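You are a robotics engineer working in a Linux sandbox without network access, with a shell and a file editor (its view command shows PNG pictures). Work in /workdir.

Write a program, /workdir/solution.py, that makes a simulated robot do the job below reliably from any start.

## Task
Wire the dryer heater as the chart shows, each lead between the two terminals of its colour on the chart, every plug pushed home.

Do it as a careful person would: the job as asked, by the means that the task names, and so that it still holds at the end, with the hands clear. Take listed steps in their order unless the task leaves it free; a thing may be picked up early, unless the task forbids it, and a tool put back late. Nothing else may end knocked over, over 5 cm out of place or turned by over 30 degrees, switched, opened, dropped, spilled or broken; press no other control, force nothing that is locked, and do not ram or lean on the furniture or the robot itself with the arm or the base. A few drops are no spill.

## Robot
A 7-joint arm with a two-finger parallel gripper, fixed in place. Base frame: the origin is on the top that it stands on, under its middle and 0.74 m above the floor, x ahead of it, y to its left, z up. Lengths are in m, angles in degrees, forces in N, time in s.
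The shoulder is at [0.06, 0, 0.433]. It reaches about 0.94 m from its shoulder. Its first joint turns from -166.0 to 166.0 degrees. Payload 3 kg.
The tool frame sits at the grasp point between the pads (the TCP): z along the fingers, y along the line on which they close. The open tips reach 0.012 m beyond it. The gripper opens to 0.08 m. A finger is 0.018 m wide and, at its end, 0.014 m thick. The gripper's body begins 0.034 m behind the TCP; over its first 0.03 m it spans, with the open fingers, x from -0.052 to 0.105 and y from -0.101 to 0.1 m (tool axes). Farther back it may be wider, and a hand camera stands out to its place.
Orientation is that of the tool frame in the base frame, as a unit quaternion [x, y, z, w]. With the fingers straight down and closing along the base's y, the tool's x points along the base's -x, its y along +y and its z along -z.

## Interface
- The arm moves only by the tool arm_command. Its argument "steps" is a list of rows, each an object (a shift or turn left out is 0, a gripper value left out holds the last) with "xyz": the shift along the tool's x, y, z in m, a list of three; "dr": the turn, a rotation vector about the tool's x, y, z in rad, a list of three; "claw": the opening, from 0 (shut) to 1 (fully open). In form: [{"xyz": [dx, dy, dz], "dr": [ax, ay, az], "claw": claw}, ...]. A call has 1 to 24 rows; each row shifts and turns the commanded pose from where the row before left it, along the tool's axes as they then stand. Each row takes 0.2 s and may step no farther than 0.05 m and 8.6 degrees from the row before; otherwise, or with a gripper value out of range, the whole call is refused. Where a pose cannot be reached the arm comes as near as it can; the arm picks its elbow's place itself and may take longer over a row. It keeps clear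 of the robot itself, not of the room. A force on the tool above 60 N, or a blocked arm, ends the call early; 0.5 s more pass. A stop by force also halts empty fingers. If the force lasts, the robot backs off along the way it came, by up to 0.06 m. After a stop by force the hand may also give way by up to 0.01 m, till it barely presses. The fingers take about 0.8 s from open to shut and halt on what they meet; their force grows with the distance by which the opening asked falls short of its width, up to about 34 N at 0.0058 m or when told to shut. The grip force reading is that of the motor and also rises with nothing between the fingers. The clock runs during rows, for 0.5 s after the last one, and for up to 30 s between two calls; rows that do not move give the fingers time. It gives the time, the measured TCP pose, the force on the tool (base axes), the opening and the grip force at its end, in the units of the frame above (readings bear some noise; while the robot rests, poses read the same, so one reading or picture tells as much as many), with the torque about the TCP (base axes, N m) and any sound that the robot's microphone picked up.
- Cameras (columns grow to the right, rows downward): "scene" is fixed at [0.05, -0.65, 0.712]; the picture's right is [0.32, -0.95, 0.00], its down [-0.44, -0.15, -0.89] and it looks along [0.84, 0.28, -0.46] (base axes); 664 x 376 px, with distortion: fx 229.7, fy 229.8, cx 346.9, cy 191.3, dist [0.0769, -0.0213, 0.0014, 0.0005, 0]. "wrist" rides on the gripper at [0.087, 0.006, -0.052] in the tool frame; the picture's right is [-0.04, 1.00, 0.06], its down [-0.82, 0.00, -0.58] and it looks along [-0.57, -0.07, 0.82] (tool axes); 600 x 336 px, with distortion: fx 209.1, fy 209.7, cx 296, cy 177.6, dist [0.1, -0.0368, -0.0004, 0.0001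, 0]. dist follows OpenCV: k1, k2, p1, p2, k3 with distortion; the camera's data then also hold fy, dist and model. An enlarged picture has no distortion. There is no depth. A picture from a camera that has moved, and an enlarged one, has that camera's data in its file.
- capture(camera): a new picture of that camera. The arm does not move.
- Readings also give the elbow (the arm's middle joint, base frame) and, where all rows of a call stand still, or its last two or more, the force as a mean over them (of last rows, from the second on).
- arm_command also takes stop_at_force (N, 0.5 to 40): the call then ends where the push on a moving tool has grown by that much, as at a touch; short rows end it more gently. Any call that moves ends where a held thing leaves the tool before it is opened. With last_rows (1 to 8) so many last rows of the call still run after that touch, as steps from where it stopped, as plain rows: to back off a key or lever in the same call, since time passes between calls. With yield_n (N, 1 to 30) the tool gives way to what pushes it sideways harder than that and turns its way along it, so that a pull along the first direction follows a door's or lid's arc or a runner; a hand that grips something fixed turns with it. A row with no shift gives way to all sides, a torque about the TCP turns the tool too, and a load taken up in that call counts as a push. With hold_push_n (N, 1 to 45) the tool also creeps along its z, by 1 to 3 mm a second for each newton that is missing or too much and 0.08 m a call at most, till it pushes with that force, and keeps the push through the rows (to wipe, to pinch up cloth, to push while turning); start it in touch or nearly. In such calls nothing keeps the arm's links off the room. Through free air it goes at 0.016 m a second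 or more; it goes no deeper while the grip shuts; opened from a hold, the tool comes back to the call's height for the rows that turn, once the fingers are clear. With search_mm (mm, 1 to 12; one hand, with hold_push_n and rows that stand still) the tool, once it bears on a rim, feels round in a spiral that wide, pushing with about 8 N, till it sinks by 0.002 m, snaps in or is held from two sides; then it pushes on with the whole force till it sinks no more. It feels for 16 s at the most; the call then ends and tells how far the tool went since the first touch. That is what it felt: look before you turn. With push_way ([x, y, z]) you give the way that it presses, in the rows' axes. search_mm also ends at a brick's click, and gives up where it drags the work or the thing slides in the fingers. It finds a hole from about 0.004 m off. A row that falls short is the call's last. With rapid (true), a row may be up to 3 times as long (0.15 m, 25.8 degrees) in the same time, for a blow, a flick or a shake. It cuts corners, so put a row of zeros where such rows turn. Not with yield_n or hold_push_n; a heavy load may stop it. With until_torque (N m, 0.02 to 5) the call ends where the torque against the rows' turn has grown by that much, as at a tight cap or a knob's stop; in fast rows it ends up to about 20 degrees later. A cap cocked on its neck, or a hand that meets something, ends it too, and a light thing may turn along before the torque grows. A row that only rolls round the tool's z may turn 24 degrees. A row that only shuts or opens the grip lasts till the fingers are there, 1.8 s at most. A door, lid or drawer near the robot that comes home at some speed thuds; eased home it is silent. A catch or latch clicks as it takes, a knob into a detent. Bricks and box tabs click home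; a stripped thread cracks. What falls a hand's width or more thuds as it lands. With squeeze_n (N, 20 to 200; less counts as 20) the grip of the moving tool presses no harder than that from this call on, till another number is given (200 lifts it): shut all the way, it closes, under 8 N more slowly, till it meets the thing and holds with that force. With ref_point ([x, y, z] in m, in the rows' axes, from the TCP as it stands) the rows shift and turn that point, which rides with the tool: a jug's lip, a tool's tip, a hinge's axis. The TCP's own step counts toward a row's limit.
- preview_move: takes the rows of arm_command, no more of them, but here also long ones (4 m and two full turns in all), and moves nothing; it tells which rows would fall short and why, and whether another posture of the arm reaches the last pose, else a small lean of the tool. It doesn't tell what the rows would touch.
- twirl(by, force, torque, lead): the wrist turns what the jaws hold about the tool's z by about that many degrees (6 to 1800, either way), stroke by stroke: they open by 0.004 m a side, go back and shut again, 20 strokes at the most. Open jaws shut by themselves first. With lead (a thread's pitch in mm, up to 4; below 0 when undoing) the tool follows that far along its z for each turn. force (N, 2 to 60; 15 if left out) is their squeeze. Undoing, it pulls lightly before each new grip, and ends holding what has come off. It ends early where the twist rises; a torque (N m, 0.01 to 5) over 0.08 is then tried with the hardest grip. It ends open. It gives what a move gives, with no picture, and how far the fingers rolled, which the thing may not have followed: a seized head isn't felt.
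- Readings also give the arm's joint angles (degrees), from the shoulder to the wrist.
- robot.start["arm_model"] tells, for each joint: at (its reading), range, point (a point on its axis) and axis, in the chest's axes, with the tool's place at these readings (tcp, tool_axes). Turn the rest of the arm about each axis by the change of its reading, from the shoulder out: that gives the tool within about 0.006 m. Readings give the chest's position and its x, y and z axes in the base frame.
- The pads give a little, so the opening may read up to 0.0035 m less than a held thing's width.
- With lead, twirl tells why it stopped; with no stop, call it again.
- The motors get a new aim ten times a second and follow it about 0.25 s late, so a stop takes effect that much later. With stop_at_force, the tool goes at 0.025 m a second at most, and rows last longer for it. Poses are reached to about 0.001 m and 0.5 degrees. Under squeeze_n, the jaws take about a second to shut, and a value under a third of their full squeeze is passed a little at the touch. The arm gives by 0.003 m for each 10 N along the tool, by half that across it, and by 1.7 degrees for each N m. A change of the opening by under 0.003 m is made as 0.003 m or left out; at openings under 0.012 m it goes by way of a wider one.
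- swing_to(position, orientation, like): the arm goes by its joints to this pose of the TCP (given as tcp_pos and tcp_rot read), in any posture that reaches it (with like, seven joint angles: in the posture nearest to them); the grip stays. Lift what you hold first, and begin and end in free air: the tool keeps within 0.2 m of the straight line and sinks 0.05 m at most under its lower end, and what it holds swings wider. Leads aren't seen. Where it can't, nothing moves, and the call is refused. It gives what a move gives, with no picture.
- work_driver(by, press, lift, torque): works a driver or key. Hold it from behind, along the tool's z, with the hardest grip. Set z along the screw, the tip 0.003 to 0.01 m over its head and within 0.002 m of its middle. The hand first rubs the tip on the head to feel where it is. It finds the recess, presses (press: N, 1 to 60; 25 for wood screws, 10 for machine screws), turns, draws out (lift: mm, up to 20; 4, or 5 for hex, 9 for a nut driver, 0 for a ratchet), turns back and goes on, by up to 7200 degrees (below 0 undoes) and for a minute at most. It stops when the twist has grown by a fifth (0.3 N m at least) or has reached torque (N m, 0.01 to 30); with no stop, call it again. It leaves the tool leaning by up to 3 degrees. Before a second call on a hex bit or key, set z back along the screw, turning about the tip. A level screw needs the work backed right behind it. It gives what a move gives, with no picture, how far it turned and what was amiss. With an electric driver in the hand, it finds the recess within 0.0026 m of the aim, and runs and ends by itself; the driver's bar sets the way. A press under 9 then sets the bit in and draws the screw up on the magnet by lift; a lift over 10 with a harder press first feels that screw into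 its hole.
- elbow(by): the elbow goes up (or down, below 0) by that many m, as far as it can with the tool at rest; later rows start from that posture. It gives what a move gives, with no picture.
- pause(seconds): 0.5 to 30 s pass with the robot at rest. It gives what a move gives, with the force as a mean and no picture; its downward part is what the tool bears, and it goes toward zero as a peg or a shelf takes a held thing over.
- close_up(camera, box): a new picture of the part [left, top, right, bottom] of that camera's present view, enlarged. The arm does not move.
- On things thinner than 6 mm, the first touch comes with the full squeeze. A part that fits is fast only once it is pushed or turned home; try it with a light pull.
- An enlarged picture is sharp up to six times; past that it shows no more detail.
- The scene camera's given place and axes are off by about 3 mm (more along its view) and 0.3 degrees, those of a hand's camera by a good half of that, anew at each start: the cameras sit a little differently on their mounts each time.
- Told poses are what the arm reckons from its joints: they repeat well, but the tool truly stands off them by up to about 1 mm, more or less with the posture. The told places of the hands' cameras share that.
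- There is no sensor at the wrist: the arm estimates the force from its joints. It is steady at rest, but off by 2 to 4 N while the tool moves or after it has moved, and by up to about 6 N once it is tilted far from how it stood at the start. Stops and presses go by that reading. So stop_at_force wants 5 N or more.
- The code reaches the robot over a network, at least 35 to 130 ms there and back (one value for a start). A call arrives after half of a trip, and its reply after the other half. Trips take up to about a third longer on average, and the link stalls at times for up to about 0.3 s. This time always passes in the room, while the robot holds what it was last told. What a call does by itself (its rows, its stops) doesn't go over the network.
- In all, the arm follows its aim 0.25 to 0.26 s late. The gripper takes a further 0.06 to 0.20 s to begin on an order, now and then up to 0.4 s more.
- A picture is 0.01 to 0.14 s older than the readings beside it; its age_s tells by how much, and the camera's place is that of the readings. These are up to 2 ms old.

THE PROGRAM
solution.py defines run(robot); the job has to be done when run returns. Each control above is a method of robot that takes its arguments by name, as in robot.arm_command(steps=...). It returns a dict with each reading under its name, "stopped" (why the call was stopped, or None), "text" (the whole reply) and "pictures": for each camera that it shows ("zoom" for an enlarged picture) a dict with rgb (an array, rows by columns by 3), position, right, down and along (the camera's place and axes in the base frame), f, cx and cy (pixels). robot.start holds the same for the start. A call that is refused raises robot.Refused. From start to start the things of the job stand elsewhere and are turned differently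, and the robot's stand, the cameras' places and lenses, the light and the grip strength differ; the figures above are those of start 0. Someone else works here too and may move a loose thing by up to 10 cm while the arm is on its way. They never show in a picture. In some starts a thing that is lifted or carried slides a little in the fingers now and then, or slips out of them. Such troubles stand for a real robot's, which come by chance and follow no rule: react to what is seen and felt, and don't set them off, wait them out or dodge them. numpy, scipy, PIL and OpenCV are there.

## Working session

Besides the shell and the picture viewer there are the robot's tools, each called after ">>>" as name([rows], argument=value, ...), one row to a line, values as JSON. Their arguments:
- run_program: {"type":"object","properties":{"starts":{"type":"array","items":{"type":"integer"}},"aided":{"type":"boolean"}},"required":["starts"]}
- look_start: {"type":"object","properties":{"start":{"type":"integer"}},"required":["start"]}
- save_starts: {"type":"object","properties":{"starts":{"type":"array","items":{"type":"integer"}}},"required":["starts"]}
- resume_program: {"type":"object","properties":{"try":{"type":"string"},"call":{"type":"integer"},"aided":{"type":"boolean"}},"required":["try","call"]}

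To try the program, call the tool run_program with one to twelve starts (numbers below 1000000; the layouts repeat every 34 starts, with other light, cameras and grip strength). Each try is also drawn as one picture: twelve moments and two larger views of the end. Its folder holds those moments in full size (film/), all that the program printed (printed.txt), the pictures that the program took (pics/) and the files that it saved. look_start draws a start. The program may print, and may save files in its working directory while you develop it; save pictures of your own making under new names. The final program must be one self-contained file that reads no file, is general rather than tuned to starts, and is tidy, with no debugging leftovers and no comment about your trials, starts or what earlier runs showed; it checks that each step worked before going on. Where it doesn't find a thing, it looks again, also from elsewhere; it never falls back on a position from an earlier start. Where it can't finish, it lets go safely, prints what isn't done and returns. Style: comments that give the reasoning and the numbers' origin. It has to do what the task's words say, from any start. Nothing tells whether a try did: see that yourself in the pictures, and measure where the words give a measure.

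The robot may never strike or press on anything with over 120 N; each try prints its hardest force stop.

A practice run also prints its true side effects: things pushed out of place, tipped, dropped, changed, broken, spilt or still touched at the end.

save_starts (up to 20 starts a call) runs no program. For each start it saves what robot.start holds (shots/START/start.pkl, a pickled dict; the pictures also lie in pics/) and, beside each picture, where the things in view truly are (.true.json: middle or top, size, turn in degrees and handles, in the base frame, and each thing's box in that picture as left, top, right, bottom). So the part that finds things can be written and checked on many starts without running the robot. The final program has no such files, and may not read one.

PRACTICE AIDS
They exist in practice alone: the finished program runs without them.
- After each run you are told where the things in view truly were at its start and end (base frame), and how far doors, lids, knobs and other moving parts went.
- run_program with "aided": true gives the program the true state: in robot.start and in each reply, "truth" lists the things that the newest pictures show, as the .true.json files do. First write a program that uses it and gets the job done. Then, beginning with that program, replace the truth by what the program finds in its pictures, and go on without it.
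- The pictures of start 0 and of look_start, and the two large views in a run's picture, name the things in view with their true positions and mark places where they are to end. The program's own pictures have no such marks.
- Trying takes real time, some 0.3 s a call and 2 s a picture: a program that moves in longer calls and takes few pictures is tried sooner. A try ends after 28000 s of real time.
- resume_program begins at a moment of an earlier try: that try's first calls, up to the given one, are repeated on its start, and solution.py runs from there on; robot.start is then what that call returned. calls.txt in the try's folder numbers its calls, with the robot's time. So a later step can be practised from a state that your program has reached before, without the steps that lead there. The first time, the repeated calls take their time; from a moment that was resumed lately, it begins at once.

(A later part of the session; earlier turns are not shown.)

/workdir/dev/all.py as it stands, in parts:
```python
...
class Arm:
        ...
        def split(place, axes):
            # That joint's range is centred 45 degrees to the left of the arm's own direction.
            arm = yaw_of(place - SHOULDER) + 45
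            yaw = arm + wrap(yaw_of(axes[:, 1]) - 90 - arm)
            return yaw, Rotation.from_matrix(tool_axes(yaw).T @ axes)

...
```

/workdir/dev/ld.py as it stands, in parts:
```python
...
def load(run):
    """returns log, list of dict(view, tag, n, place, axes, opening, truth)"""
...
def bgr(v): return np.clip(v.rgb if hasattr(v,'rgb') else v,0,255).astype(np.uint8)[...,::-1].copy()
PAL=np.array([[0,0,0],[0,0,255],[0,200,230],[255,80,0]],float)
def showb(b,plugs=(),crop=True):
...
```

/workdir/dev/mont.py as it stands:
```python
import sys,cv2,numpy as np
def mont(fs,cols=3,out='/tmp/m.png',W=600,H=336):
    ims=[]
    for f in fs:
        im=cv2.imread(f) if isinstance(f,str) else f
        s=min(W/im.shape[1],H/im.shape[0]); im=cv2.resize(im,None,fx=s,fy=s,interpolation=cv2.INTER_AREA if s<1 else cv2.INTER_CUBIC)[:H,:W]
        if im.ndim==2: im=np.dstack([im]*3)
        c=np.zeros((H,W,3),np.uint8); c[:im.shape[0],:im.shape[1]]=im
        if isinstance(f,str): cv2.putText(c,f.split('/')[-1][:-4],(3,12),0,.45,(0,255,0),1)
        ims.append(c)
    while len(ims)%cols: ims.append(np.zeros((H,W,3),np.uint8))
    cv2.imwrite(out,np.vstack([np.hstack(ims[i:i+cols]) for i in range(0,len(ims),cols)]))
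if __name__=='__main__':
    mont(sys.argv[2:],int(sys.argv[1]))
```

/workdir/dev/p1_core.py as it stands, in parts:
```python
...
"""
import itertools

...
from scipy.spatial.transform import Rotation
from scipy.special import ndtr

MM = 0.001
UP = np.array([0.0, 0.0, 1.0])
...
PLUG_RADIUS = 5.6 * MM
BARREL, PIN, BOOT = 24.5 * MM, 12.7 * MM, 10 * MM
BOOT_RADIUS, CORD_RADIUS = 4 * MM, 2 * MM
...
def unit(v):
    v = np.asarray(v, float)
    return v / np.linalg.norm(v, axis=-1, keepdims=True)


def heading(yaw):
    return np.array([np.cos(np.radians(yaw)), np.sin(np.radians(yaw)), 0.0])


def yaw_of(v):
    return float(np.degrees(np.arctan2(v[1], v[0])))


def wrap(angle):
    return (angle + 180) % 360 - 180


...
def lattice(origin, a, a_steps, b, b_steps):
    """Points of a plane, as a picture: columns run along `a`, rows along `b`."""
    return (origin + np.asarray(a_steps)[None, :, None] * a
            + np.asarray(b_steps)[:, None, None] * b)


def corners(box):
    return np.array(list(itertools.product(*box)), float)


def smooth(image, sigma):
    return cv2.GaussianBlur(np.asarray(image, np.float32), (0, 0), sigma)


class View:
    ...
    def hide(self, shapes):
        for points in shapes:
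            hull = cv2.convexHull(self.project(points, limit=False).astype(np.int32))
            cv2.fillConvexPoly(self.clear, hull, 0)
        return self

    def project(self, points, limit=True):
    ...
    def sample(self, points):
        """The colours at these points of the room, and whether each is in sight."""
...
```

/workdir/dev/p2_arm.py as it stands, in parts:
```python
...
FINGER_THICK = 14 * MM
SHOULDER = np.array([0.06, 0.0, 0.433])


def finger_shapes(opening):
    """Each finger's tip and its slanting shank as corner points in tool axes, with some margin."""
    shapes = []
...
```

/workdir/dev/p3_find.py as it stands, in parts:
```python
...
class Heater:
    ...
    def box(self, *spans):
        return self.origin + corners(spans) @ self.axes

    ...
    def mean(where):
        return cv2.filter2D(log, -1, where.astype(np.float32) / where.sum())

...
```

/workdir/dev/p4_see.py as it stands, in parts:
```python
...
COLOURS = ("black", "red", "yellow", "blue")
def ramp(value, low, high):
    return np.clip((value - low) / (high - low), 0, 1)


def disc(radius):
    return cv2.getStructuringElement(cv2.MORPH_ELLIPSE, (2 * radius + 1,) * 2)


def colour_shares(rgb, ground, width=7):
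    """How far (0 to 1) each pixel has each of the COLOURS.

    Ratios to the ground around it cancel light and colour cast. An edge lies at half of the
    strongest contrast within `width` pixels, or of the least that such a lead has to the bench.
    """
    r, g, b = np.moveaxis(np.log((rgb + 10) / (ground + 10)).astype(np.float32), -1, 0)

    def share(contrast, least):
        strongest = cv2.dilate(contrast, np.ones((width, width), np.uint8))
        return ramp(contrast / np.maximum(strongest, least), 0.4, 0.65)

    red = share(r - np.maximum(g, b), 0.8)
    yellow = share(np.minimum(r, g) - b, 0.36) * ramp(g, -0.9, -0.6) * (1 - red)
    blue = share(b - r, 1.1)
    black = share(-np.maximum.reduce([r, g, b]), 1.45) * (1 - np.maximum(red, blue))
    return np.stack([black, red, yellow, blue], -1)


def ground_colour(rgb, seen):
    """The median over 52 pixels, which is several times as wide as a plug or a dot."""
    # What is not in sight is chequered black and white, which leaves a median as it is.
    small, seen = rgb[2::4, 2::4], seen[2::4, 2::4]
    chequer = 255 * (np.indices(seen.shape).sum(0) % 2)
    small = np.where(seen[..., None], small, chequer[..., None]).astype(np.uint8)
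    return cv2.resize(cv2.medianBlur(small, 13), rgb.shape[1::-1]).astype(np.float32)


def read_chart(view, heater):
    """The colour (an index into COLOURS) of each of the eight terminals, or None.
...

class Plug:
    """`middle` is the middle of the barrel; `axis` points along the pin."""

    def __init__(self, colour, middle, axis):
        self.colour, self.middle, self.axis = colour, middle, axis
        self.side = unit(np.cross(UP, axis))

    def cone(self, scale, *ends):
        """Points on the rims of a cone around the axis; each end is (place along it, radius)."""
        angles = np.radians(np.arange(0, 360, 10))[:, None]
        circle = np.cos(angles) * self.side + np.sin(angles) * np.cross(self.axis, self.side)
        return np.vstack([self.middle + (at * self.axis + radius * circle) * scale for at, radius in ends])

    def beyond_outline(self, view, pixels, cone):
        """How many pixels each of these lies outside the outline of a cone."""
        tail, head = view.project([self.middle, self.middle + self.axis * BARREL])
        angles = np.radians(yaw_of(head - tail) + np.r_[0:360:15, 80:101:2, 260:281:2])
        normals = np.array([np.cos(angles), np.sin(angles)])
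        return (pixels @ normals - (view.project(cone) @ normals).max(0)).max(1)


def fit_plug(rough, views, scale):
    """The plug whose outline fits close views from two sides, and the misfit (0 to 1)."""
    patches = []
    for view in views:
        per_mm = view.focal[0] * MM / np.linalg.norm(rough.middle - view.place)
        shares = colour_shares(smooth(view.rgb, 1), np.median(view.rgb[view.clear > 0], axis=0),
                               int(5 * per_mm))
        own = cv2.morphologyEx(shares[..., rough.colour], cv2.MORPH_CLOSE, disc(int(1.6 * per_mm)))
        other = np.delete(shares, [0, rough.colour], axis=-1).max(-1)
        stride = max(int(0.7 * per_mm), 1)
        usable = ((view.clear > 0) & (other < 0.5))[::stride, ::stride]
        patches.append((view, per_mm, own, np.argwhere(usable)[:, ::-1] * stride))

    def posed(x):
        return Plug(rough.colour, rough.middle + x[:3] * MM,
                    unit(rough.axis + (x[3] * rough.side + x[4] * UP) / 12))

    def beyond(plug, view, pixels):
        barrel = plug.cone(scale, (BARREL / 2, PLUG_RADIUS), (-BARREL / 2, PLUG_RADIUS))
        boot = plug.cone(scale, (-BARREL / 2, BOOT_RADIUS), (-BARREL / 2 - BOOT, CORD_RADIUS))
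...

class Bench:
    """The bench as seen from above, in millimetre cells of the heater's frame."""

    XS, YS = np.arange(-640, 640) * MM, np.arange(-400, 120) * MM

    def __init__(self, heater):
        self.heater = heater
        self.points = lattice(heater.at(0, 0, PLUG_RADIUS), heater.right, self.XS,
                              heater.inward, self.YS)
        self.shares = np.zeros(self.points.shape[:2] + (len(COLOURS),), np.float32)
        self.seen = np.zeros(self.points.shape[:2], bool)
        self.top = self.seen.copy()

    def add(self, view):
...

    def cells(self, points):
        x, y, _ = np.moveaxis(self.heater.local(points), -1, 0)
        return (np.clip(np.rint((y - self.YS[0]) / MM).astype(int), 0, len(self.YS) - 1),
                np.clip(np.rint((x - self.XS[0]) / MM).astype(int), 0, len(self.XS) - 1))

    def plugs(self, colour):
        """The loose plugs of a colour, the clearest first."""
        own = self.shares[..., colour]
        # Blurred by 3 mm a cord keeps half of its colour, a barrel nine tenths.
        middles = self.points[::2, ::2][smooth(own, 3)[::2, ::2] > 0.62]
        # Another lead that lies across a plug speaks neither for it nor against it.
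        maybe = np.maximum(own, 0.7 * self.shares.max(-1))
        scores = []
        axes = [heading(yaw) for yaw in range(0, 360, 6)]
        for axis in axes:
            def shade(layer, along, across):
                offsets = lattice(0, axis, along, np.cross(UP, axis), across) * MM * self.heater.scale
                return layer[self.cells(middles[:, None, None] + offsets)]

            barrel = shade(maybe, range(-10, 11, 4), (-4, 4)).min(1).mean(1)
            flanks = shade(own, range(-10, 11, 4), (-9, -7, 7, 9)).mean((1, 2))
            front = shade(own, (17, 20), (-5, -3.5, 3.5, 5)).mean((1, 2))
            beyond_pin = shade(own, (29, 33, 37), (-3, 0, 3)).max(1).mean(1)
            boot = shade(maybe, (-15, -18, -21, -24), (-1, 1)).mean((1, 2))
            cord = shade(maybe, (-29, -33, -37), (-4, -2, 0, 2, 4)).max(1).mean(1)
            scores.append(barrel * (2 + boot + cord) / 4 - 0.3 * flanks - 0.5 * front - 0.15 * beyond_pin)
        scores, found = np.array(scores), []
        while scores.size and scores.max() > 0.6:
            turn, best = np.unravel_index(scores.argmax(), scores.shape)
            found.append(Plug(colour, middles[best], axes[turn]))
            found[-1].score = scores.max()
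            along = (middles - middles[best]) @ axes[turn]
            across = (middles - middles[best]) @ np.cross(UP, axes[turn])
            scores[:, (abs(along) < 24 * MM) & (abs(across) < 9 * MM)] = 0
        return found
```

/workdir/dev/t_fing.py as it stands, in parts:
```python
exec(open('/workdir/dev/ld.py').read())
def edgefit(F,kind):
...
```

```bash
cd /workdir && for s in 6 17 24 43; do echo == $s; grep -E "^(camera|lid|heater|refused|no stage)|preview_move [^e]" runs/015_start$s/dbg.txt | cut -c1-190; grep ^rings runs/015_start$s/dbg.txt | tr -d 'rings, \n'; echo; done; cat > /tmp/a.py <<'E'
exec(open('/workdir/dev/ld.py').read())
ims=[]
for s in (6,17,24,43):
    L,V=load(f'015_start{s}');h=Heater(*V[-1]['K']['h'])
    C=[v for v in V if v['tag']=='close']
    for a,b in zip(C[::2],C[1::2]):
        t,yaw,_=a['val'];c=COLOURS.index(t['name'].split()[0]);M=np.array(t['centre'])-heading(yaw)*.0015
        rng=np.random.default_rng(0)
        t0=time.time();p,e=fit_plug(Plug(c,M+[.003,-.003,0],heading(yaw+8)),[a['view'],b['view']],h.scale)
        d=(p.middle-M)/MM
        print(s,c,np.array([d@p.axis,d@p.side,(p.middle[2]-h.origin[2])/MM,wrap(yaw_of(p.axis)-yaw),np.degrees(p.axis[2]),getattr(p,'swell',9)]).round(1),round(e,3),end=' | ' if len(ims)%2==0 else '\n')
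        im=bgr(b['view'])
        for q in b['view'].project(p.cone(h.scale,(BARREL/2,PLUG_RADIUS),(-BARREL/2,PLUG_RADIUS),(-BARREL/2-BOOT,CORD_RADIUS),(BARREL/2+PIN,0))): cv2.circle(im,tuple(int(round(x)) for x in q),1,(0,255,0),-1)
        ims.append(im[20:312,190:410])
mont(ims,8,W=220,H=292)
E
python3 /tmp/a.py
```

```text
== 6
camera [ 0.7478  0.7251 -2.8493  0.1185] -23.91562271118164
lid [0.87, 0.91]
heater [ 0.4556  0.1424 -0.0025] 102.03 1.0359 0.00018397925599623918
heater [ 0.4562  0.1419 -0.0024] 102.04 1.0343 0.00019572885245883556
no stage [0.0489 0.0127 0.0014] 0.17504405974961218
refused it found no way there; nothing moved
   #59 preview_move would fall short: row 1 (row 1: the arm would meet the robot's body; short by 0.048 m and 0.0 degrees; no clear posture reaches the last pose from her
   #62 preview_move would fall short: row 1 (row 1: the arm would meet the robot's body; short by 0.084 m and 0.0 degrees; no clear posture reaches the last pose from her
[01234567][01234567][01234567][][456][345][234][123][2]
== 17
camera [ 0.2753 -1.1414 -2.7472 -0.0758] -25.891056060791016
lid [0.54, 0.94]
heater [ 0.2831  0.4406 -0.002 ] 139.69 1.0426 0.00047136774601742767
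heater [ 0.2831  0.4401 -0.002 ] 139.83 1.0423 0.00016824065493293048
   #62 preview_move would fall short: row 1 (row 1: the arm would meet the robot's body; short by 0.107 m and 0.0 degrees; no clear posture reaches the last pose from her
   #70 preview_move would fall short: row 1 (row 1: the arm would meet the robot's body; short by 0.06 m and 0.0 degrees; no clear posture reaches the last pose from here
   #114 preview_move would fall short: row 1 (row 1: the arm is stretched; short by 0.047 m and 0.0 degrees; no clear posture reaches the last pose from here)
[01234567][01234567][01234567][][456][345][234][123][2]
== 24
camera [ 1.8781 -0.5514 -3.4537  0.0932] -32.302459716796875
lid [0.71, 0.92]
heater [ 0.4032  0.2753 -0.0059] 303.87 1.0193 0.00018674274839005842
heater [ 0.4033  0.2753 -0.0054] 303.74 1.0191 0.00016870795408391537
refused it found no way there; nothing moved
no stage [-0.0222 -0.0254 -0.096 ] 0.25559327369475837
   #113 preview_move would fall short: row 1 (row 1: the arm would meet the robot's body; short by 0.064 m and 0.0 degrees; no clear posture reaches the last pose from her
   #120 preview_move would fall short: row 1 (row 1: the arm would meet the robot's body; short by 0.08 m and 0.0 degrees; no clear posture reaches the last pose from here
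[01234567][01234567][01234567][][456][345][234][123][2]
== 43
camera [-0.1548 -0.7196 -0.3933  0.1143] -21.13309669494629
lid [0.81, 0.91]
heater [ 0.4396  0.1365 -0.0053] 90.79 1.0501 6.725392571412545e-05
heater [ 0.4396  0.1364 -0.0039] 90.74 1.0456 0.00017666410974266245
no stage [-0.0863  0.013  -0.0729] 0.4038797640215048
no stage [ 0.0367  0.1252 -0.016 ] 0.5321480670960385
refused it found no way there; nothing moved
   #53 preview_move would fall short: row 1 (row 1: the arm would meet the robot's body; short by 0.006 m and 1.0 degrees; no clear posture reaches the last pose from her
no stage [ 0.0973  0.0074 -0.0244] 0.4458892342878514
refused it found no way there; nothing moved
   #57 preview_move would fall short: row 1 (row 1: the arm would meet the robot's body; short by 0.185 m and 14.0 degrees; no clear posture reaches the last pose from he
   #60 preview_move would fall short: row 1 (row 1: the arm would meet the robot's body; short by 0.133 m and 9.0 degrees; no clear posture reaches the last pose from her
no stage [0.0537 0.0323 0.0045] 0.23855968150326093
refused it found no way there; nothing moved
   #66 preview_move would fall short: row 1 (row 1: the arm would meet the robot's body; short by 0.034 m and 0.0 degrees; no clear posture reaches the last pose from her
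   #69 preview_move would fall short: row 1 (row 1: the arm would meet the robot's body; short by 0.061 m and 0.0 degrees; no clear posture reaches the last pose from her
[0123456][01234567][234567][][456][345][234][123][2]
6 2 [-38.2 -22.5  59.7   5.3  -9.7  -7.2] 0.117 | 6 2 [-1.5  0.9  6.5  0.9  2.7 -2.6] 0.231
6 0 [-2.1 -0.5  6.4 -0.3 -0.2 -0.3] 0.022 | 6 0 [-0.6  1.2  4.5 -0.5 -0.2 -0.2] 0.022
6 1 [-0.9  0.3  6.1 -0.8 -1.8 -0.3] 0.027 | 6 1 [-0.3  0.6  4.6 -0.2  0.4 -0.2] 0.026
6 3 [-0.   0.1  4.  -0.2  0.  -0.3] 0.021 | 6 3 [-1.   0.4  4.6 -0.2  0.  -0.4] 0.022
17 2 [ 15.3 -20.3  33.9 -31.5  39.9  -1.9] 0.252 | 17 2 [-0.4 -0.9  4.6 -0.5 -1.7  0.2] 0.087
17 0 [ 0.1 -0.5  4.1 -0.2 -0.8 -0.1] 0.025 | 17 0 [-0.1 -0.8  4.5 -0.2 -0.4 -0.2] 0.029
17 1 [-1.2 -0.6  5.   0.2  0.2 -0.2] 0.023 | 17 1 [-0.8 -0.9  5.2  0.2  0.1 -0.2] 0.021
17 3 [-0.5  0.   5.5 -0.7  0.3 -0.4] 0.021 | 17 3 [-0.5  0.2  5.9 -0.6  0.2 -0.4] 0.021
24 2 [-0.4 -0.3  5.4 -0.6 -0.2 -0.1] 0.024 | 24 2 [-0.2  0.2  5.1 -0.7  0.  -0.1] 0.024
24 0 [ 0.6  0.5  4.1  0.2 -0.7 -0.1] 0.132 | 24 0 [ 2.4  0.9  1.2  0.2 -1.9 -0.4] 0.08
24 1 [-0.7  0.4  4.9  0.5  0.7 -0.2] 0.022 | 24 1 [-0.6  0.3  5.4  0.5  0.6 -0.2] 0.022
24 3 [-0.2 -0.2  5.4  0.3  0.4 -0.3] 0.022 | 24 3 [-1.1  1.7  7.2  2.8  5.4 -0.8] 0.089
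43 2 [ 4.3  7.5 -8.9  0.9 -1.2  0.9] 0.023 | 43 2 [ 2.2  2.5 -1.  -2.5  2.2  0.3] 0.019
43 0 [-0.9  1.7  6.6  2.5 -0.7 -3. ] 0.16 | 43 0 [-1.2  2.   5.5  2.2 -0.7 -3. ] 0.175
43 1 [-0.9 -0.8  5.3  0.3 -0.2 -0.1] 0.019 | 43 1 [-0.6 -1.6  5.6  0.5 -0.5 -0.2] 0.019
43 3 [-1.3 -1.   5.2 -0.5  0.2 -0.2] 0.026 | 43 3 [-1.8 -0.8  6.1 -0.4 -0.9 -0.2] 0.025
```

View /tmp/m.png

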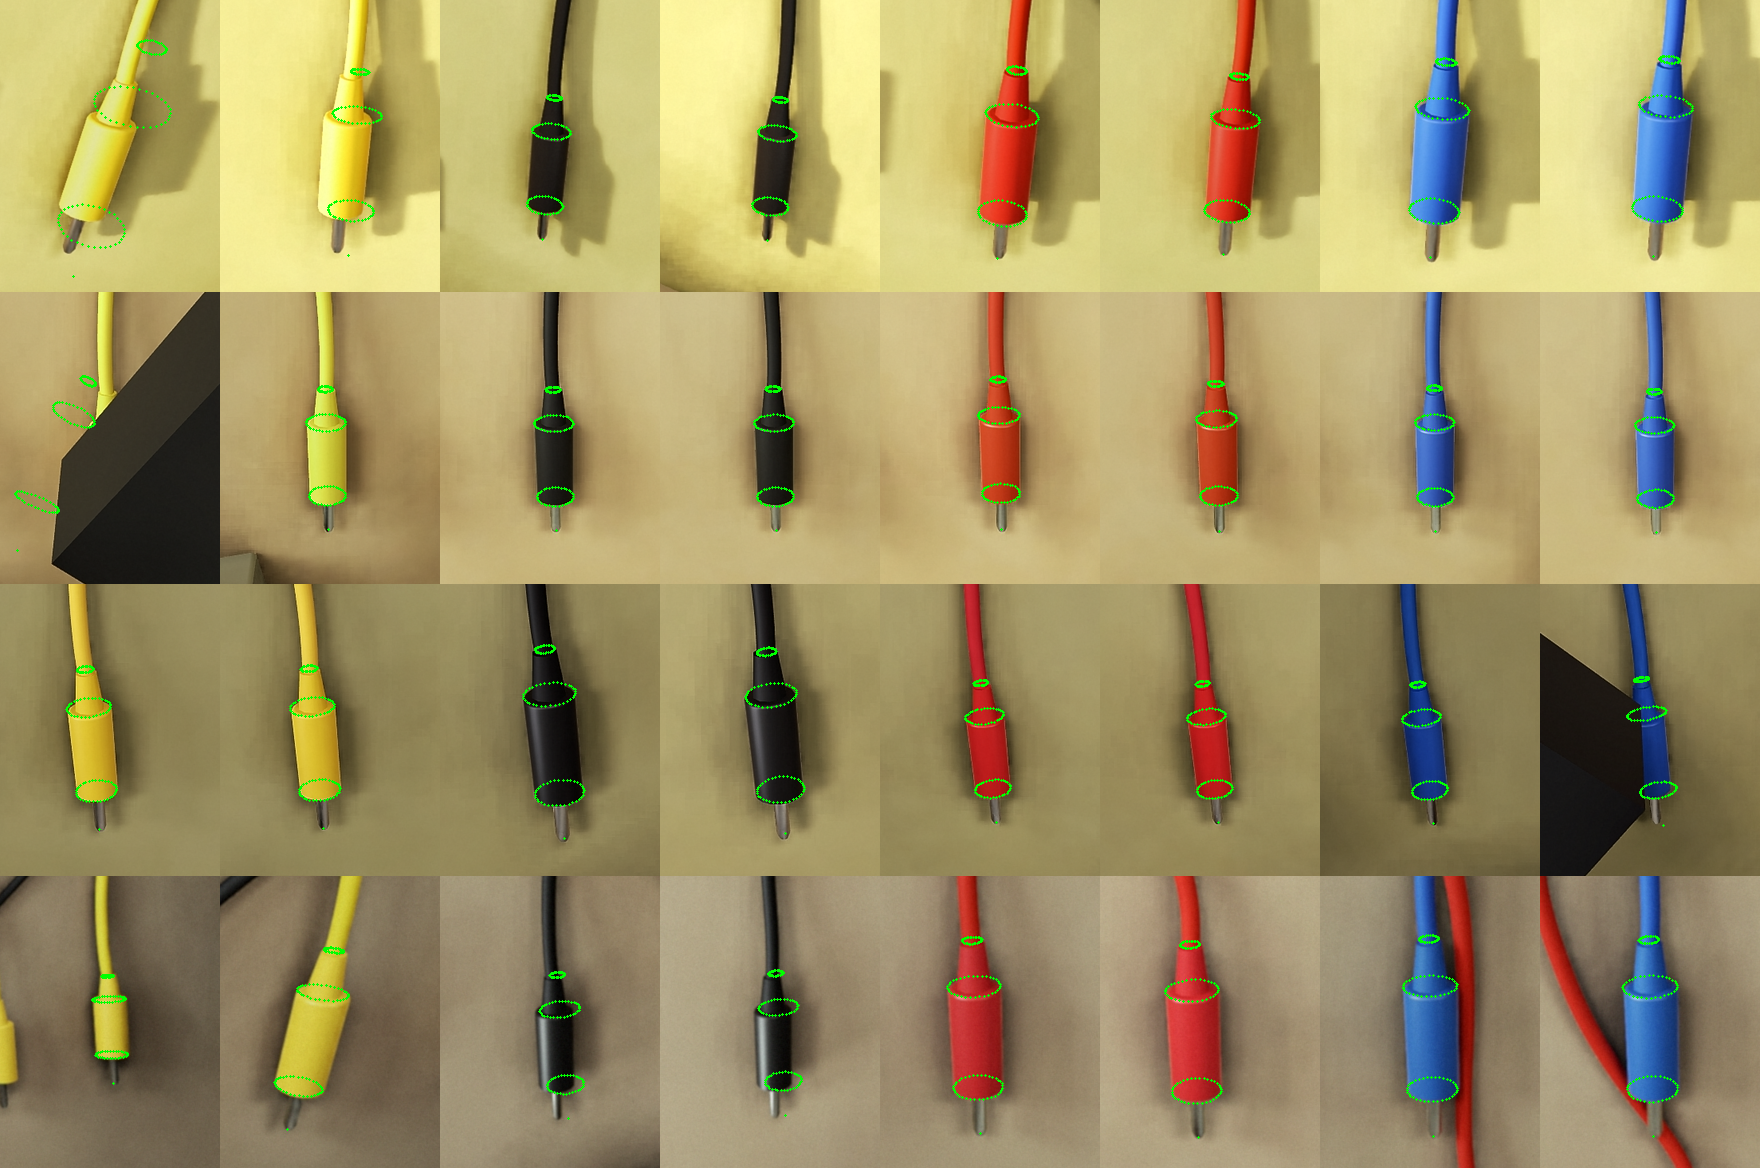

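```bash
cd /workdir && cat > /tmp/b.py <<'E'
exec(open('/workdir/dev/ld.py').read())
ims=[]
for s in (6,17,24):
    L,V=load(f'015_start{s}');h=Heater(*V[-1]['K']['h'])
    S=[v for v in V if v['tag']=='survey'];b=Bench(h)
    for v in S: b.add(v['view'].hide([h.box((-.18,.18),(0,.1),(.026,.095))]))
    P=sum((b.plugs(c) for c in range(4)),[])
    ims+=[bgr(S[1 if s!=24 else 2]['view']),showb(b,P)[:,160:1120]]
    if s==6: R=[bgr(v['view']) for v in V if v['tag']=='rings'][3:5]
mont(ims+R,2,W=720,H=390)
E
python3 /tmp/b.py
```

```text
(no output)
```

View /tmp/m.png

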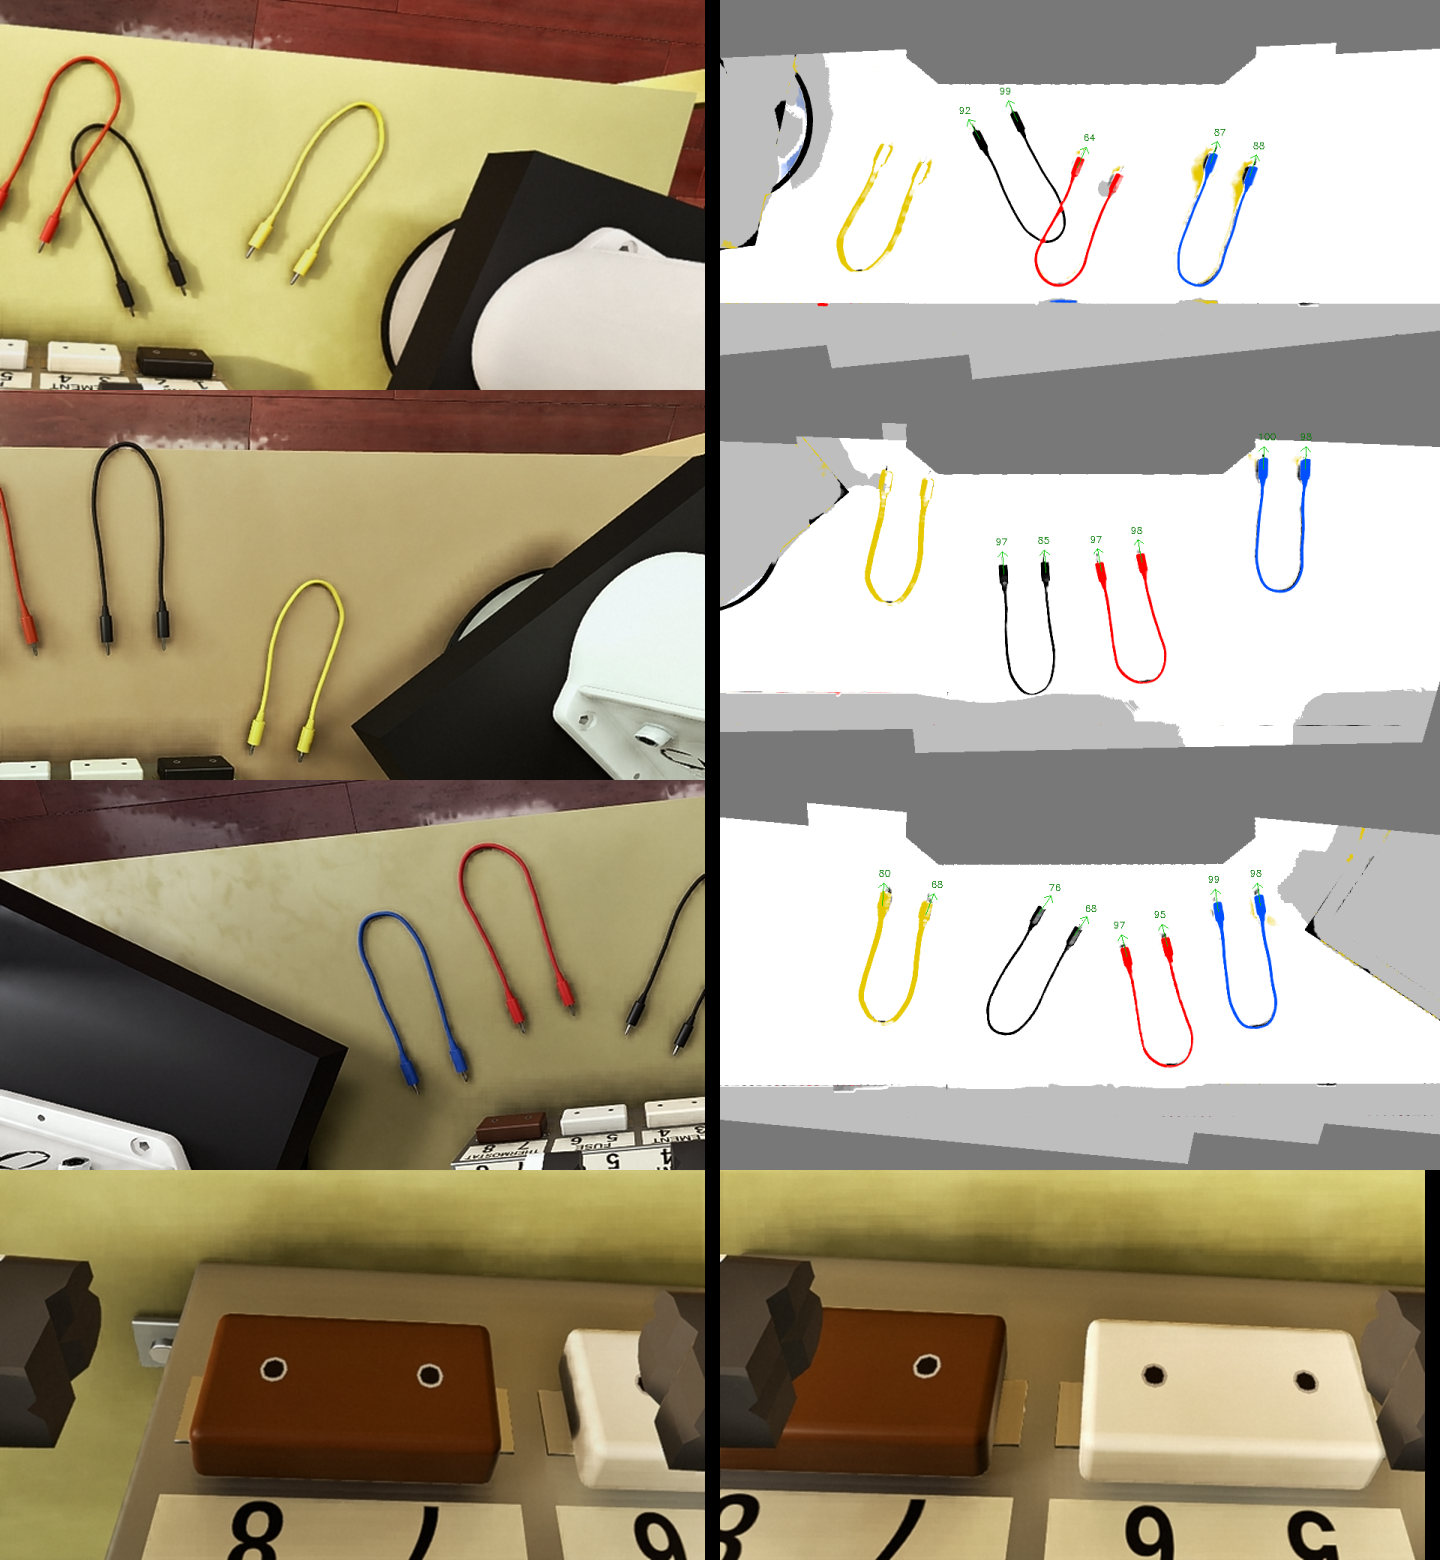

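```bash
cd /workdir && python3 - <<'E'
p='dev/p4_see.py';s=open(p).read()
a=s.index('def colour_shares');b=s.index('def ground_colour')
s=s[:a]+'''def colour_shares(rgb, ground, width=7):
    """How far (0 to 1) each pixel has each of the COLOURS.

    Ratios to the ground around it cancel light and colour cast. An edge lies at half of the
    strongest contrast within `width` pixels, or of the least that such a lead has to the bench.
    """
    r, g, b = np.moveaxis(((rgb + 10) / (ground + 10)).astype(np.float32), -1, 0)

    def share(contrast, least):
        strongest = cv2.dilate(contrast, np.ones((width, width), np.uint8))
        return ramp(contrast / np.maximum(strongest, least), 0.35, 0.6)

    red = share(r - g, 0.45) * ramp(g / r, 0.8, 0.7)
    # Shadows on a yellowish bench are yellow too, but darker than the bench.
    yellow = np.minimum(share((r + g - b - 1) / 2, 0.16), ramp((r + g) / 2 - b, 0.06, 0.14))
    blue = share(b - r, 0.8)
    black = ramp((r + g) / 2, 0.58, 0.4) * (1 - np.maximum(red, blue))
    return np.stack([black, red, yellow * (1 - red), blue], -1)


'''+s[b:]
a=s.index('class Plug');b=s.index('class Bench')
s=s[:a]+'''class Plug:
    """`middle` is the middle of the barrel; `axis` points along the pin; `score` is up to 1."""

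    def __init__(self, colour, middle, axis, score=0.0):
        self.colour, self.middle, self.axis, self.score = colour, middle, axis, score


def sight_plug(view, rough, reach, turns):
    """The barrel near `rough` in one close view, in the plane through it that faces the camera.

    Its two sides are sharp edges a diameter apart, whatever the colours, highlights and shadows.
    """
    cell = 0.2 * MM
    along, across = (np.arange(-half - reach, half + reach, cell) for half in (BARREL, 2 * PLUG_RADIUS))
    length, radius = round(BARREL / cell) | 1, round(PLUG_RADIUS / cell)
    inside = (abs(across) <= reach)[:, None] & (abs(along) <= reach)
    side = unit(np.cross(rough.axis, rough.middle - view.place))
    rgb = view.sample(lattice(rough.middle, rough.axis, along[::5], side, 2 * across[::3]))[0]
    own = copy.copy(view)
    own.rgb = colour_shares(view.rgb, np.median(rgb, axis=(0, 1)))[..., [rough.colour] * 3]
    best = Plug(rough.colour, rough.middle, rough.axis)
    for turn in np.radians(turns):
        axis, normal = (np.cos(turn) * a + np.sin(turn) * b for a, b in ((rough.axis, side), (side, -rough.axis)))
        points = lattice(rough.middle, axis, along, normal, across)
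        rgb, seen = view.sample(points)
        root = cv2.blur(np.sqrt(rgb), (7, 1))
        step = np.linalg.norm(np.roll(root, 1, 0) - np.roll(root, -1, 0), axis=-1)
        step = np.maximum(step - cv2.blur(step, (1, 9)), 0)
        edge = cv2.blur(step / (step + 0.3) * seen, (length, 1))
        # The radius varies by some percent; the weaker side counts most.
        sides = np.max([np.sqrt(np.abs(np.roll(edge, a, 0) * np.roll(edge, -b, 0)))
                        for a in range(radius - 2, radius + 3) for b in (a, a + 1)], axis=0)
        colour = cv2.blur(own.sample(points)[0][..., 0], (length, 2 * radius + 1))
        score = sides * (0.3 + 0.7 * ramp(colour, 0, 0.7)) * inside
        peak = np.unravel_index(score.argmax(), score.shape)
        if score[peak] > best.score:
            best = Plug(rough.colour, points[peak], axis, float(score[peak]))
    return best


def fit_plug(plug, views):
    """The plug in space: each of two views gives a plane that holds its axis."""
    for reach, turns in ((12 * MM, np.arange(-21, 22, 1.5)), (3 * MM, np.arange(-2, 2.1, 0.4))):
        seen = [sight_plug(view, plug, reach, turns) for view in views]
        rays = [unit(s.middle - view.place) for s, view in zip(seen, views)]
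        normals = [unit(np.cross(s.axis, ray)) for s, ray in zip(seen, rays)]
        axis = unit(np.cross(*normals))
        # The place along the axis is seen less sharply, so it has a tenth of the weight.
        planes = np.vstack([normals, 0.1 * np.cross(normals, rays)])
        middle = np.linalg.lstsq(planes, (planes * ([s.middle for s in seen] * 2)).sum(1), rcond=None)[0]
        plug = Plug(plug.colour, middle, axis * np.sign(axis @ plug.axis), min(s.score for s in seen))
    return plug


'''+s[b:]
s=s.replace('''axes[turn]))
            found[-1].score = scores.max()
''','''axes[turn], scores.max()))
''').replace('scores.max() > 0.6','scores.max() > 0.5').replace('> 0.62]','> 0.55]')
open(p,'w').write(s)
p='dev/p1_core.py';s=open(p).read()
s=s.replace('from scipy.special import ndtr\n','').replace('import itertools','import copy\nimport itertools')
open(p,'w').write(s)
p='dev/p2_arm.py';s=open(p).read()
s=s.replace('''SHOULDER = np.array([0.06, 0.0, 0.433])
''','''SHOULDER = np.array([0.06, 0.0, 0.433])
# The robot's own stand, base frame: the plate with what it bears, and the round foot under it.
PLATE = [(-0.19, 0.153), (-0.128, 0.218), (0.065, 0.25)]
FOOT = np.array([heading(yaw) * 0.134 + UP * z for yaw in range(0, 360, 15) for z in (-0.01, 0.02)])
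''')
open(p,'w').write(s)
E
cat > dev/t_fit.py <<'E'
exec(open('/workdir/dev/ld.py').read())
for s in (6,17,24,43):
    L,V=load(f'015_start{s}');h=Heater(*V[-1]['K']['h'])
    C=[v for v in V if v['tag']=='close']
    for k,(a,b) in enumerate(zip(C[::2],C[1::2])):
        t,yaw,_=a['val'];c=COLOURS.index(t['name'].split()[0]);M=np.array(t['centre'])-heading(yaw)*.002
        t0=time.time();p=fit_plug(Plug(c,M+[.003,-.003,0],heading(yaw+8)),[a['view'],b['view']])
        d=(p.middle-M)/MM
        print(s,c,np.array([d@p.axis,d@np.cross(UP,p.axis),(p.middle[2]-h.origin[2])/MM,wrap(yaw_of(p.axis)-yaw),np.degrees(p.axis[2])]).round(1),round(p.score,2),end=' | ' if k%2==0 else '\n')
    print(time.time()-t0,'none:',fit_plug(Plug(c,M-heading(yaw)*.035,heading(yaw+8)),[a['view'],b['view']]).score)
E
python3 dev/t_fit.py; cat > /tmp/b.py <<'E'
exec(open('/workdir/dev/ld.py').read())
ims=[]
for s in ('015_start6','015_start17','015_start24','015_start43','011_start5','011_start9'):
    L,V=load(s);h=Heater(*V[-1]['K']['h'])
    print([read_chart(v['view'],h) for v in V if v['tag']=='chart'])
    S=[v for v in V if v['tag']=='survey'];b=Bench(h)
    for v in S[:3]: b.add(v['view'].hide([h.box((-.18,.18),(0,.1),(.026,.095)),corners(PLATE),FOOT]))
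    P=sum((b.plugs(c) for c in range(4)),[])
    ims+=[showb(b,P)[:,160:1120]]
mont(ims,2,W=720,H=390)
E
python3 /tmp/b.py
```

```text
 ** On entry to DLASCL parameter number  4 had an illegal value
 ** On entry to DLASCL parameter number  4 had an illegal value
[[0, 1, 1, 2, 0, 3, 2, 3], [0, 1, 1, 2, 0, 3, 2, 3]]
[[0, 1, 1, 2, 0, 3, 2, 3], [0, 1, 1, 2, 0, 3, 2, 3]]
[[0, 1, 1, 2, 0, 3, 2, 3], [0, 1, 1, 2, 0, 3, 2, 3]]
[None, [0, 1, 1, 2, 0, 3, 2, 3]]
[[0, 1, 1, 2, 0, 3, 2, 3]]
[None]/workdir/dev/all.py:39: RuntimeWarning: invalid value encountered in divide
  return v / np.linalg.norm(v, axis=-1, keepdims=True)
Traceback (most recent call last):
  File "/workdir/dev/t_fit.py", line 7, in <module>
    t0=time.time();p=fit_plug(Plug(c,M+[.003,-.003,0],heading(yaw+8)),[a['view'],b['view']])
                     ~~~~~~~~^^^^^^^^^^^^^^^^^^^^^^^^^^^^^^^^^^^^^^^^^^^^^^^^^^^^^^^^^^^^^^^
  File "/workdir/dev/all.py", line 622, in fit_plug
    middle = np.linalg.lstsq(planes, (planes * ([s.middle for s in seen] * 2)).sum(1), rcond=None)[0]
             ~~~~~~~~~~~~~~~^^^^^^^^^^^^^^^^^^^^^^^^^^^^^^^^^^^^^^^^^^^^^^^^^^^^^^^^^^^^^^^^^^^^^^
numpy.linalg.LinAlgError: SVD did not converge in Linear Least Squares
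```

View /tmp/m.png

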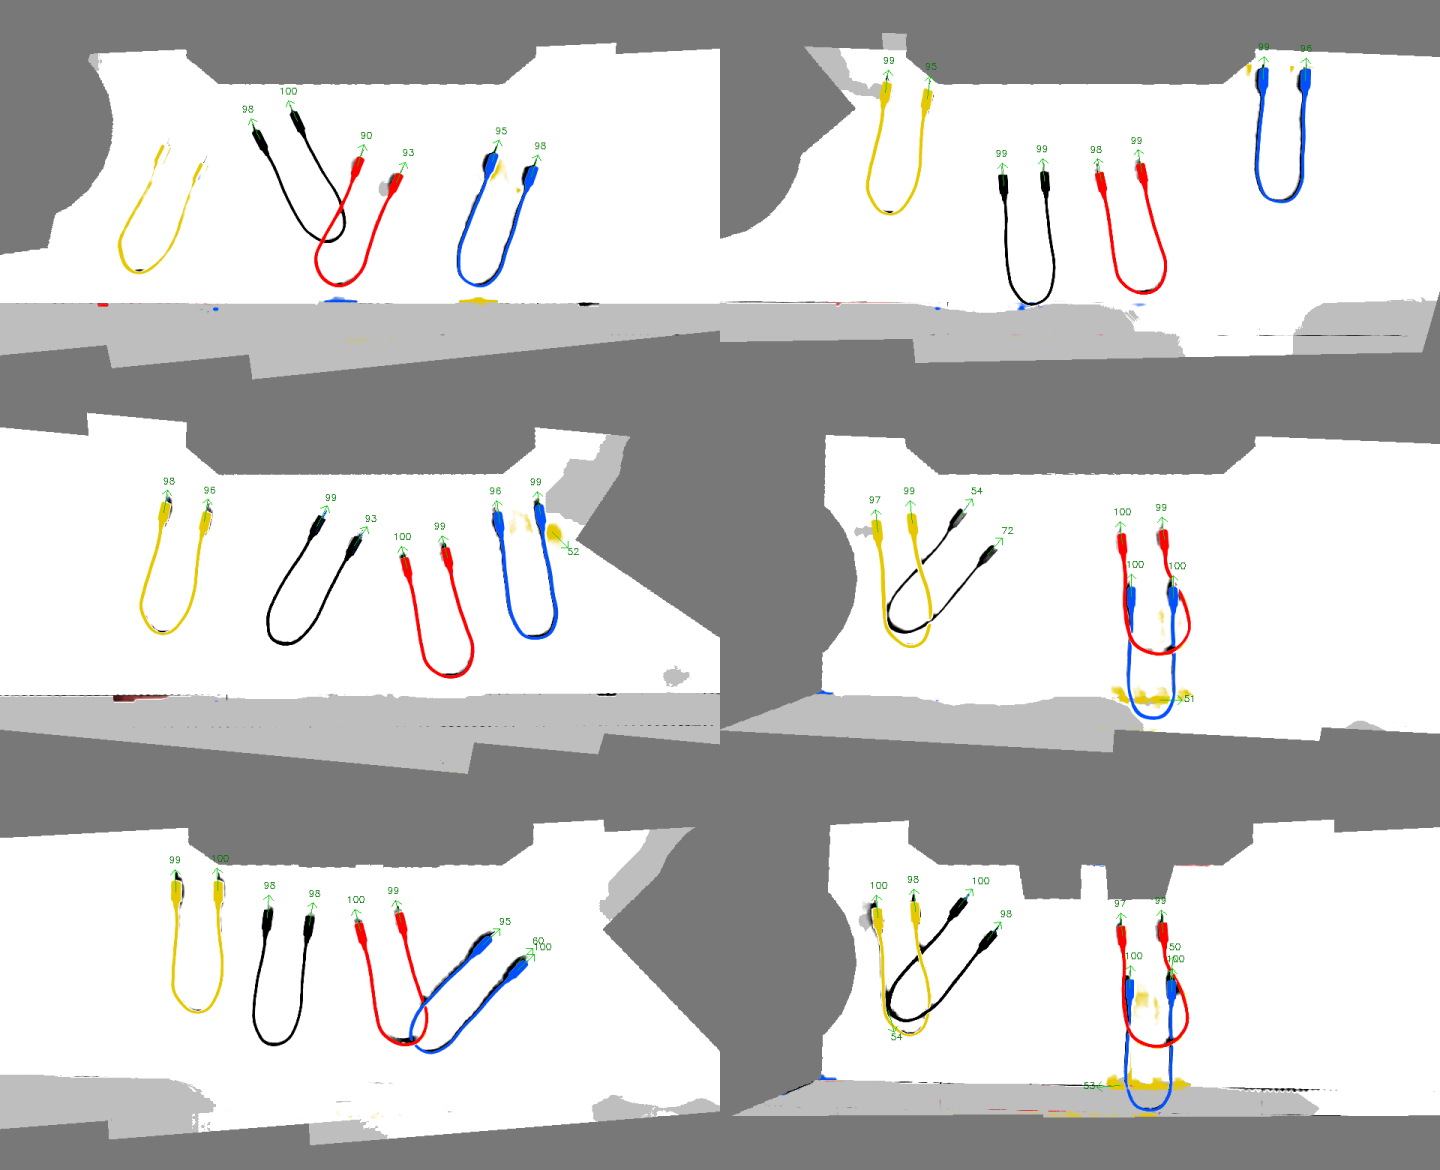

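```bash
cd /workdir && python3 - <<'E'
p='dev/p4_see.py';s=open(p).read()
s=s.replace("yellow = np.minimum(share((r + g - b - 1) / 2, 0.16), ramp((r + g) / 2 - b, 0.06, 0.14))","yellow = np.minimum(share((r + g - 0.7 * b - 1.3) / 2, 0.13), ramp((r + g) / 2 - b, -0.2, -0.1))")
s=s.replace('''        seen = [sight_plug(view, plug, reach, turns) for view in views]
''','''        seen = [sight_plug(view, plug, reach, turns) for view in views]
        if not all(s.score for s in seen):
            return Plug(plug.colour, plug.middle, plug.axis)
''')
a=s.index('        self.top = self.seen.copy()');b=s.index('    def cells')
s=s[:a]+'''        self.edges = np.zeros(self.points.shape[:2], np.float32)

    def add(self, view):
        rgb, seen = view.sample(self.points)
        root = np.sqrt(rgb)
        step = np.linalg.norm(cv2.morphologyEx(root, cv2.MORPH_GRADIENT, disc(1)), axis=-1)
        # Closing fills the highlight, up to 4 mm wide, that runs along a barrel.
        shares = colour_shares(rgb, ground_colour(rgb, seen)) * seen[..., None]
        shares = cv2.morphologyEx(shares, cv2.MORPH_CLOSE, disc(2))
        fresh = seen & ~self.seen
        self.shares[fresh], self.edges[fresh] = shares[fresh], ramp(step[fresh], 0.7, 2.2)
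        self.seen |= seen

'''+s[b:]
s=s.replace('''            scores.append(barrel * (2 + boot + cord) / 4 - 0.3 * flanks - 0.5 * front - 0.15 * beyond_pin)
''','''            sides = np.minimum(*(shade(self.edges, range(-10, 11, 4), side * np.arange(5, 8)).max(1).mean(1)
                                 for side in (-1, 1)))
            shape = barrel * (2 + boot + cord) / 4 - 0.3 * flanks - 0.5 * front - 0.15 * beyond_pin
            mine = ramp(shade(own, range(-10, 11, 4), (-3, 0, 3)).mean((1, 2)), 0.2, 0.6)
            scores.append(shape * mine * (0.3 + 0.7 * sides))
''').replace('0.7 * self.shares.max(-1)','0.7 * self.shares.max(-1)')
s=s.replace('''        return found
''','''        return found

    def cord(self, plug):
        """The cord from a plug on, each 5 mm as far as it is seen: (point, yaw toward the plug)."""
        own = smooth(np.maximum(self.shares[..., plug.colour], 0.4 * self.shares.max(-1)), 1)
        point, yaw, path = plug.middle - plug.axis * (BARREL / 2 + BOOT), yaw_of(plug.axis), []
        turns = np.arange(-33, 34, 3)
        while len(path) < 45:
            ways = np.array([-heading(yaw + turn) for turn in turns])
            ahead = own[self.cells(point + np.arange(3, 14, 2)[:, None, None] * MM * ways)].mean(0)
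            best = np.argmax(ahead - 0.002 * abs(turns))
            if ahead[best] < 0.42:
                break
            point, yaw = point + 5 * MM * ways[best], yaw + turns[best]
            path.append((point, yaw))
        return path
''')
open(p,'w').write(s)
E
python3 dev/t_fit.py 2>&1 | tail -20; python3 /tmp/b.py;  cat > /tmp/c.py <<'E'
exec(open('/workdir/dev/ld.py').read())
ims=[]
for s in ('015_start43','011_start9'):
    L,V=load(s);h=Heater(*V[-1]['K']['h'])
    v=[v['view'] for v in V if v['tag']=='chart'][0]
    sh=colour_shares(smooth(v.rgb, 0.7), ground_colour(v.rgb, v.clear > 0));im=np.full(v.rgb.shape,255.)
    for c in range(4): im+=sh[...,c:c+1]*(PAL[c]-im)
    ims.append(im.astype(np.uint8))
m=cv2.imread('/tmp/m.png');mont(ims,2,W=720,H=390);cv2.imwrite('/tmp/m.png',np.vstack([m[:780],cv2.imread('/tmp/m.png')]))
E
python3 /tmp/c.py
```

```text
6 2 [  nan   nan -49.9   nan   nan] 0.0 | 6 2 [ 0.3 -1.5  4.9 -0.6  0.6] 0.83
6 0 [-1.5 -0.8  7.2 -0.6  0.5] 0.91 | 6 0 [-0.   1.   5.3 -0.6 -0.5] 0.92
6 1 [ 0.5  0.3  5.6 -0.5 -2.2] 0.86 | 6 1 [ 1.1  0.6  4.3  0.1 -0. ] 0.86
6 3 [ 1.2  0.2  3.9 -0.2  0.1] 0.85 | 6 3 [0.5 0.3 4.1 0.1 0.7] 0.83
0.7517459392547607 none: 0.27436259388923645
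17 2 [-13.5 -10.3  24.4  -4.2   7.5] 0.14 | 17 2 [ 0.1 -0.8  5.  -0.6  0.8] 0.91
17 0 [ 0.6 -0.6  4.8 -0.6  0.7] 0.92 | 17 0 [ 0.4 -1.   5.7 -0.6  0.7] 0.92
17 1 [ 0.1 -0.5  5.5  0.1  0.8] 0.85 | 17 1 [ 0.3 -0.9  5.6  0.5  0.7] 0.82
17 3 [ 0.8  0.   4.8 -0.6  0.2] 0.82 | 17 3 [ 1.6  0.   4.9 -0.6  0.2] 0.81
0.7354452610015869 none: 0.1921967715024948
24 2 [ 0.4 -0.2  5.8 -0.6  0.9] 0.93 | 24 2 [ 0.8  0.5  5.2 -0.3  0.2] 0.94
24 0 [1.6 0.2 5.3 0.1 0.3] 0.94 | 24 0 [ 1.2  0.4  5.4  0.1 -0.1] 0.92
24 1 [ 0.4  0.4  5.1  0.1 -0. ] 0.81 | 24 1 [ 0.7  0.2  5.2  0.1 -0. ] 0.84
24 3 [ 0.9 -0.3  4.9  0.1 -0.1] 0.8 | 24 3 [-3.2  3.7 11.8 -3.6 -7.9] 0.36
0.7512845993041992 none: 0.24433627724647522
43 2 [-146.6 -257.5  400.1    2.9   -3.1] 0.0 | 43 2 [  nan   nan -57.1   nan   nan] 0.0
43 0 [-0.3 -0.8  6.1 -0.3  0.8] 0.74 | 43 0 [-0.3 -0.5  4.4 -1.   0.3] 0.77
43 1 [-0.6 -1.1  6.1  0.1 -0.1] 0.74 | 43 1 [-0.5 -1.9  6.3  0.1 -0. ] 0.74
43 3 [-0.5 -0.8  5.3 -0.3 -0.2] 0.85 | 43 3 [-0.6 -0.9  5.7 -0.2  0.1] 0.81
0.7210667133331299 none: 0.2906717360019684
[[0, 1, 1, 2, 0, 3, 2, 3], [0, 1, 1, 2, 0, 3, 2, 3]]Traceback (most recent call last):
  File "/tmp/b.py", line 9, in <module>
    ims+=[showb(b,P)[:,160:1120]]
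          ~~~~~^^^^^
  File "<string>", line 27, in showb
AttributeError: 'Bench' object has no attribute 'top'
```

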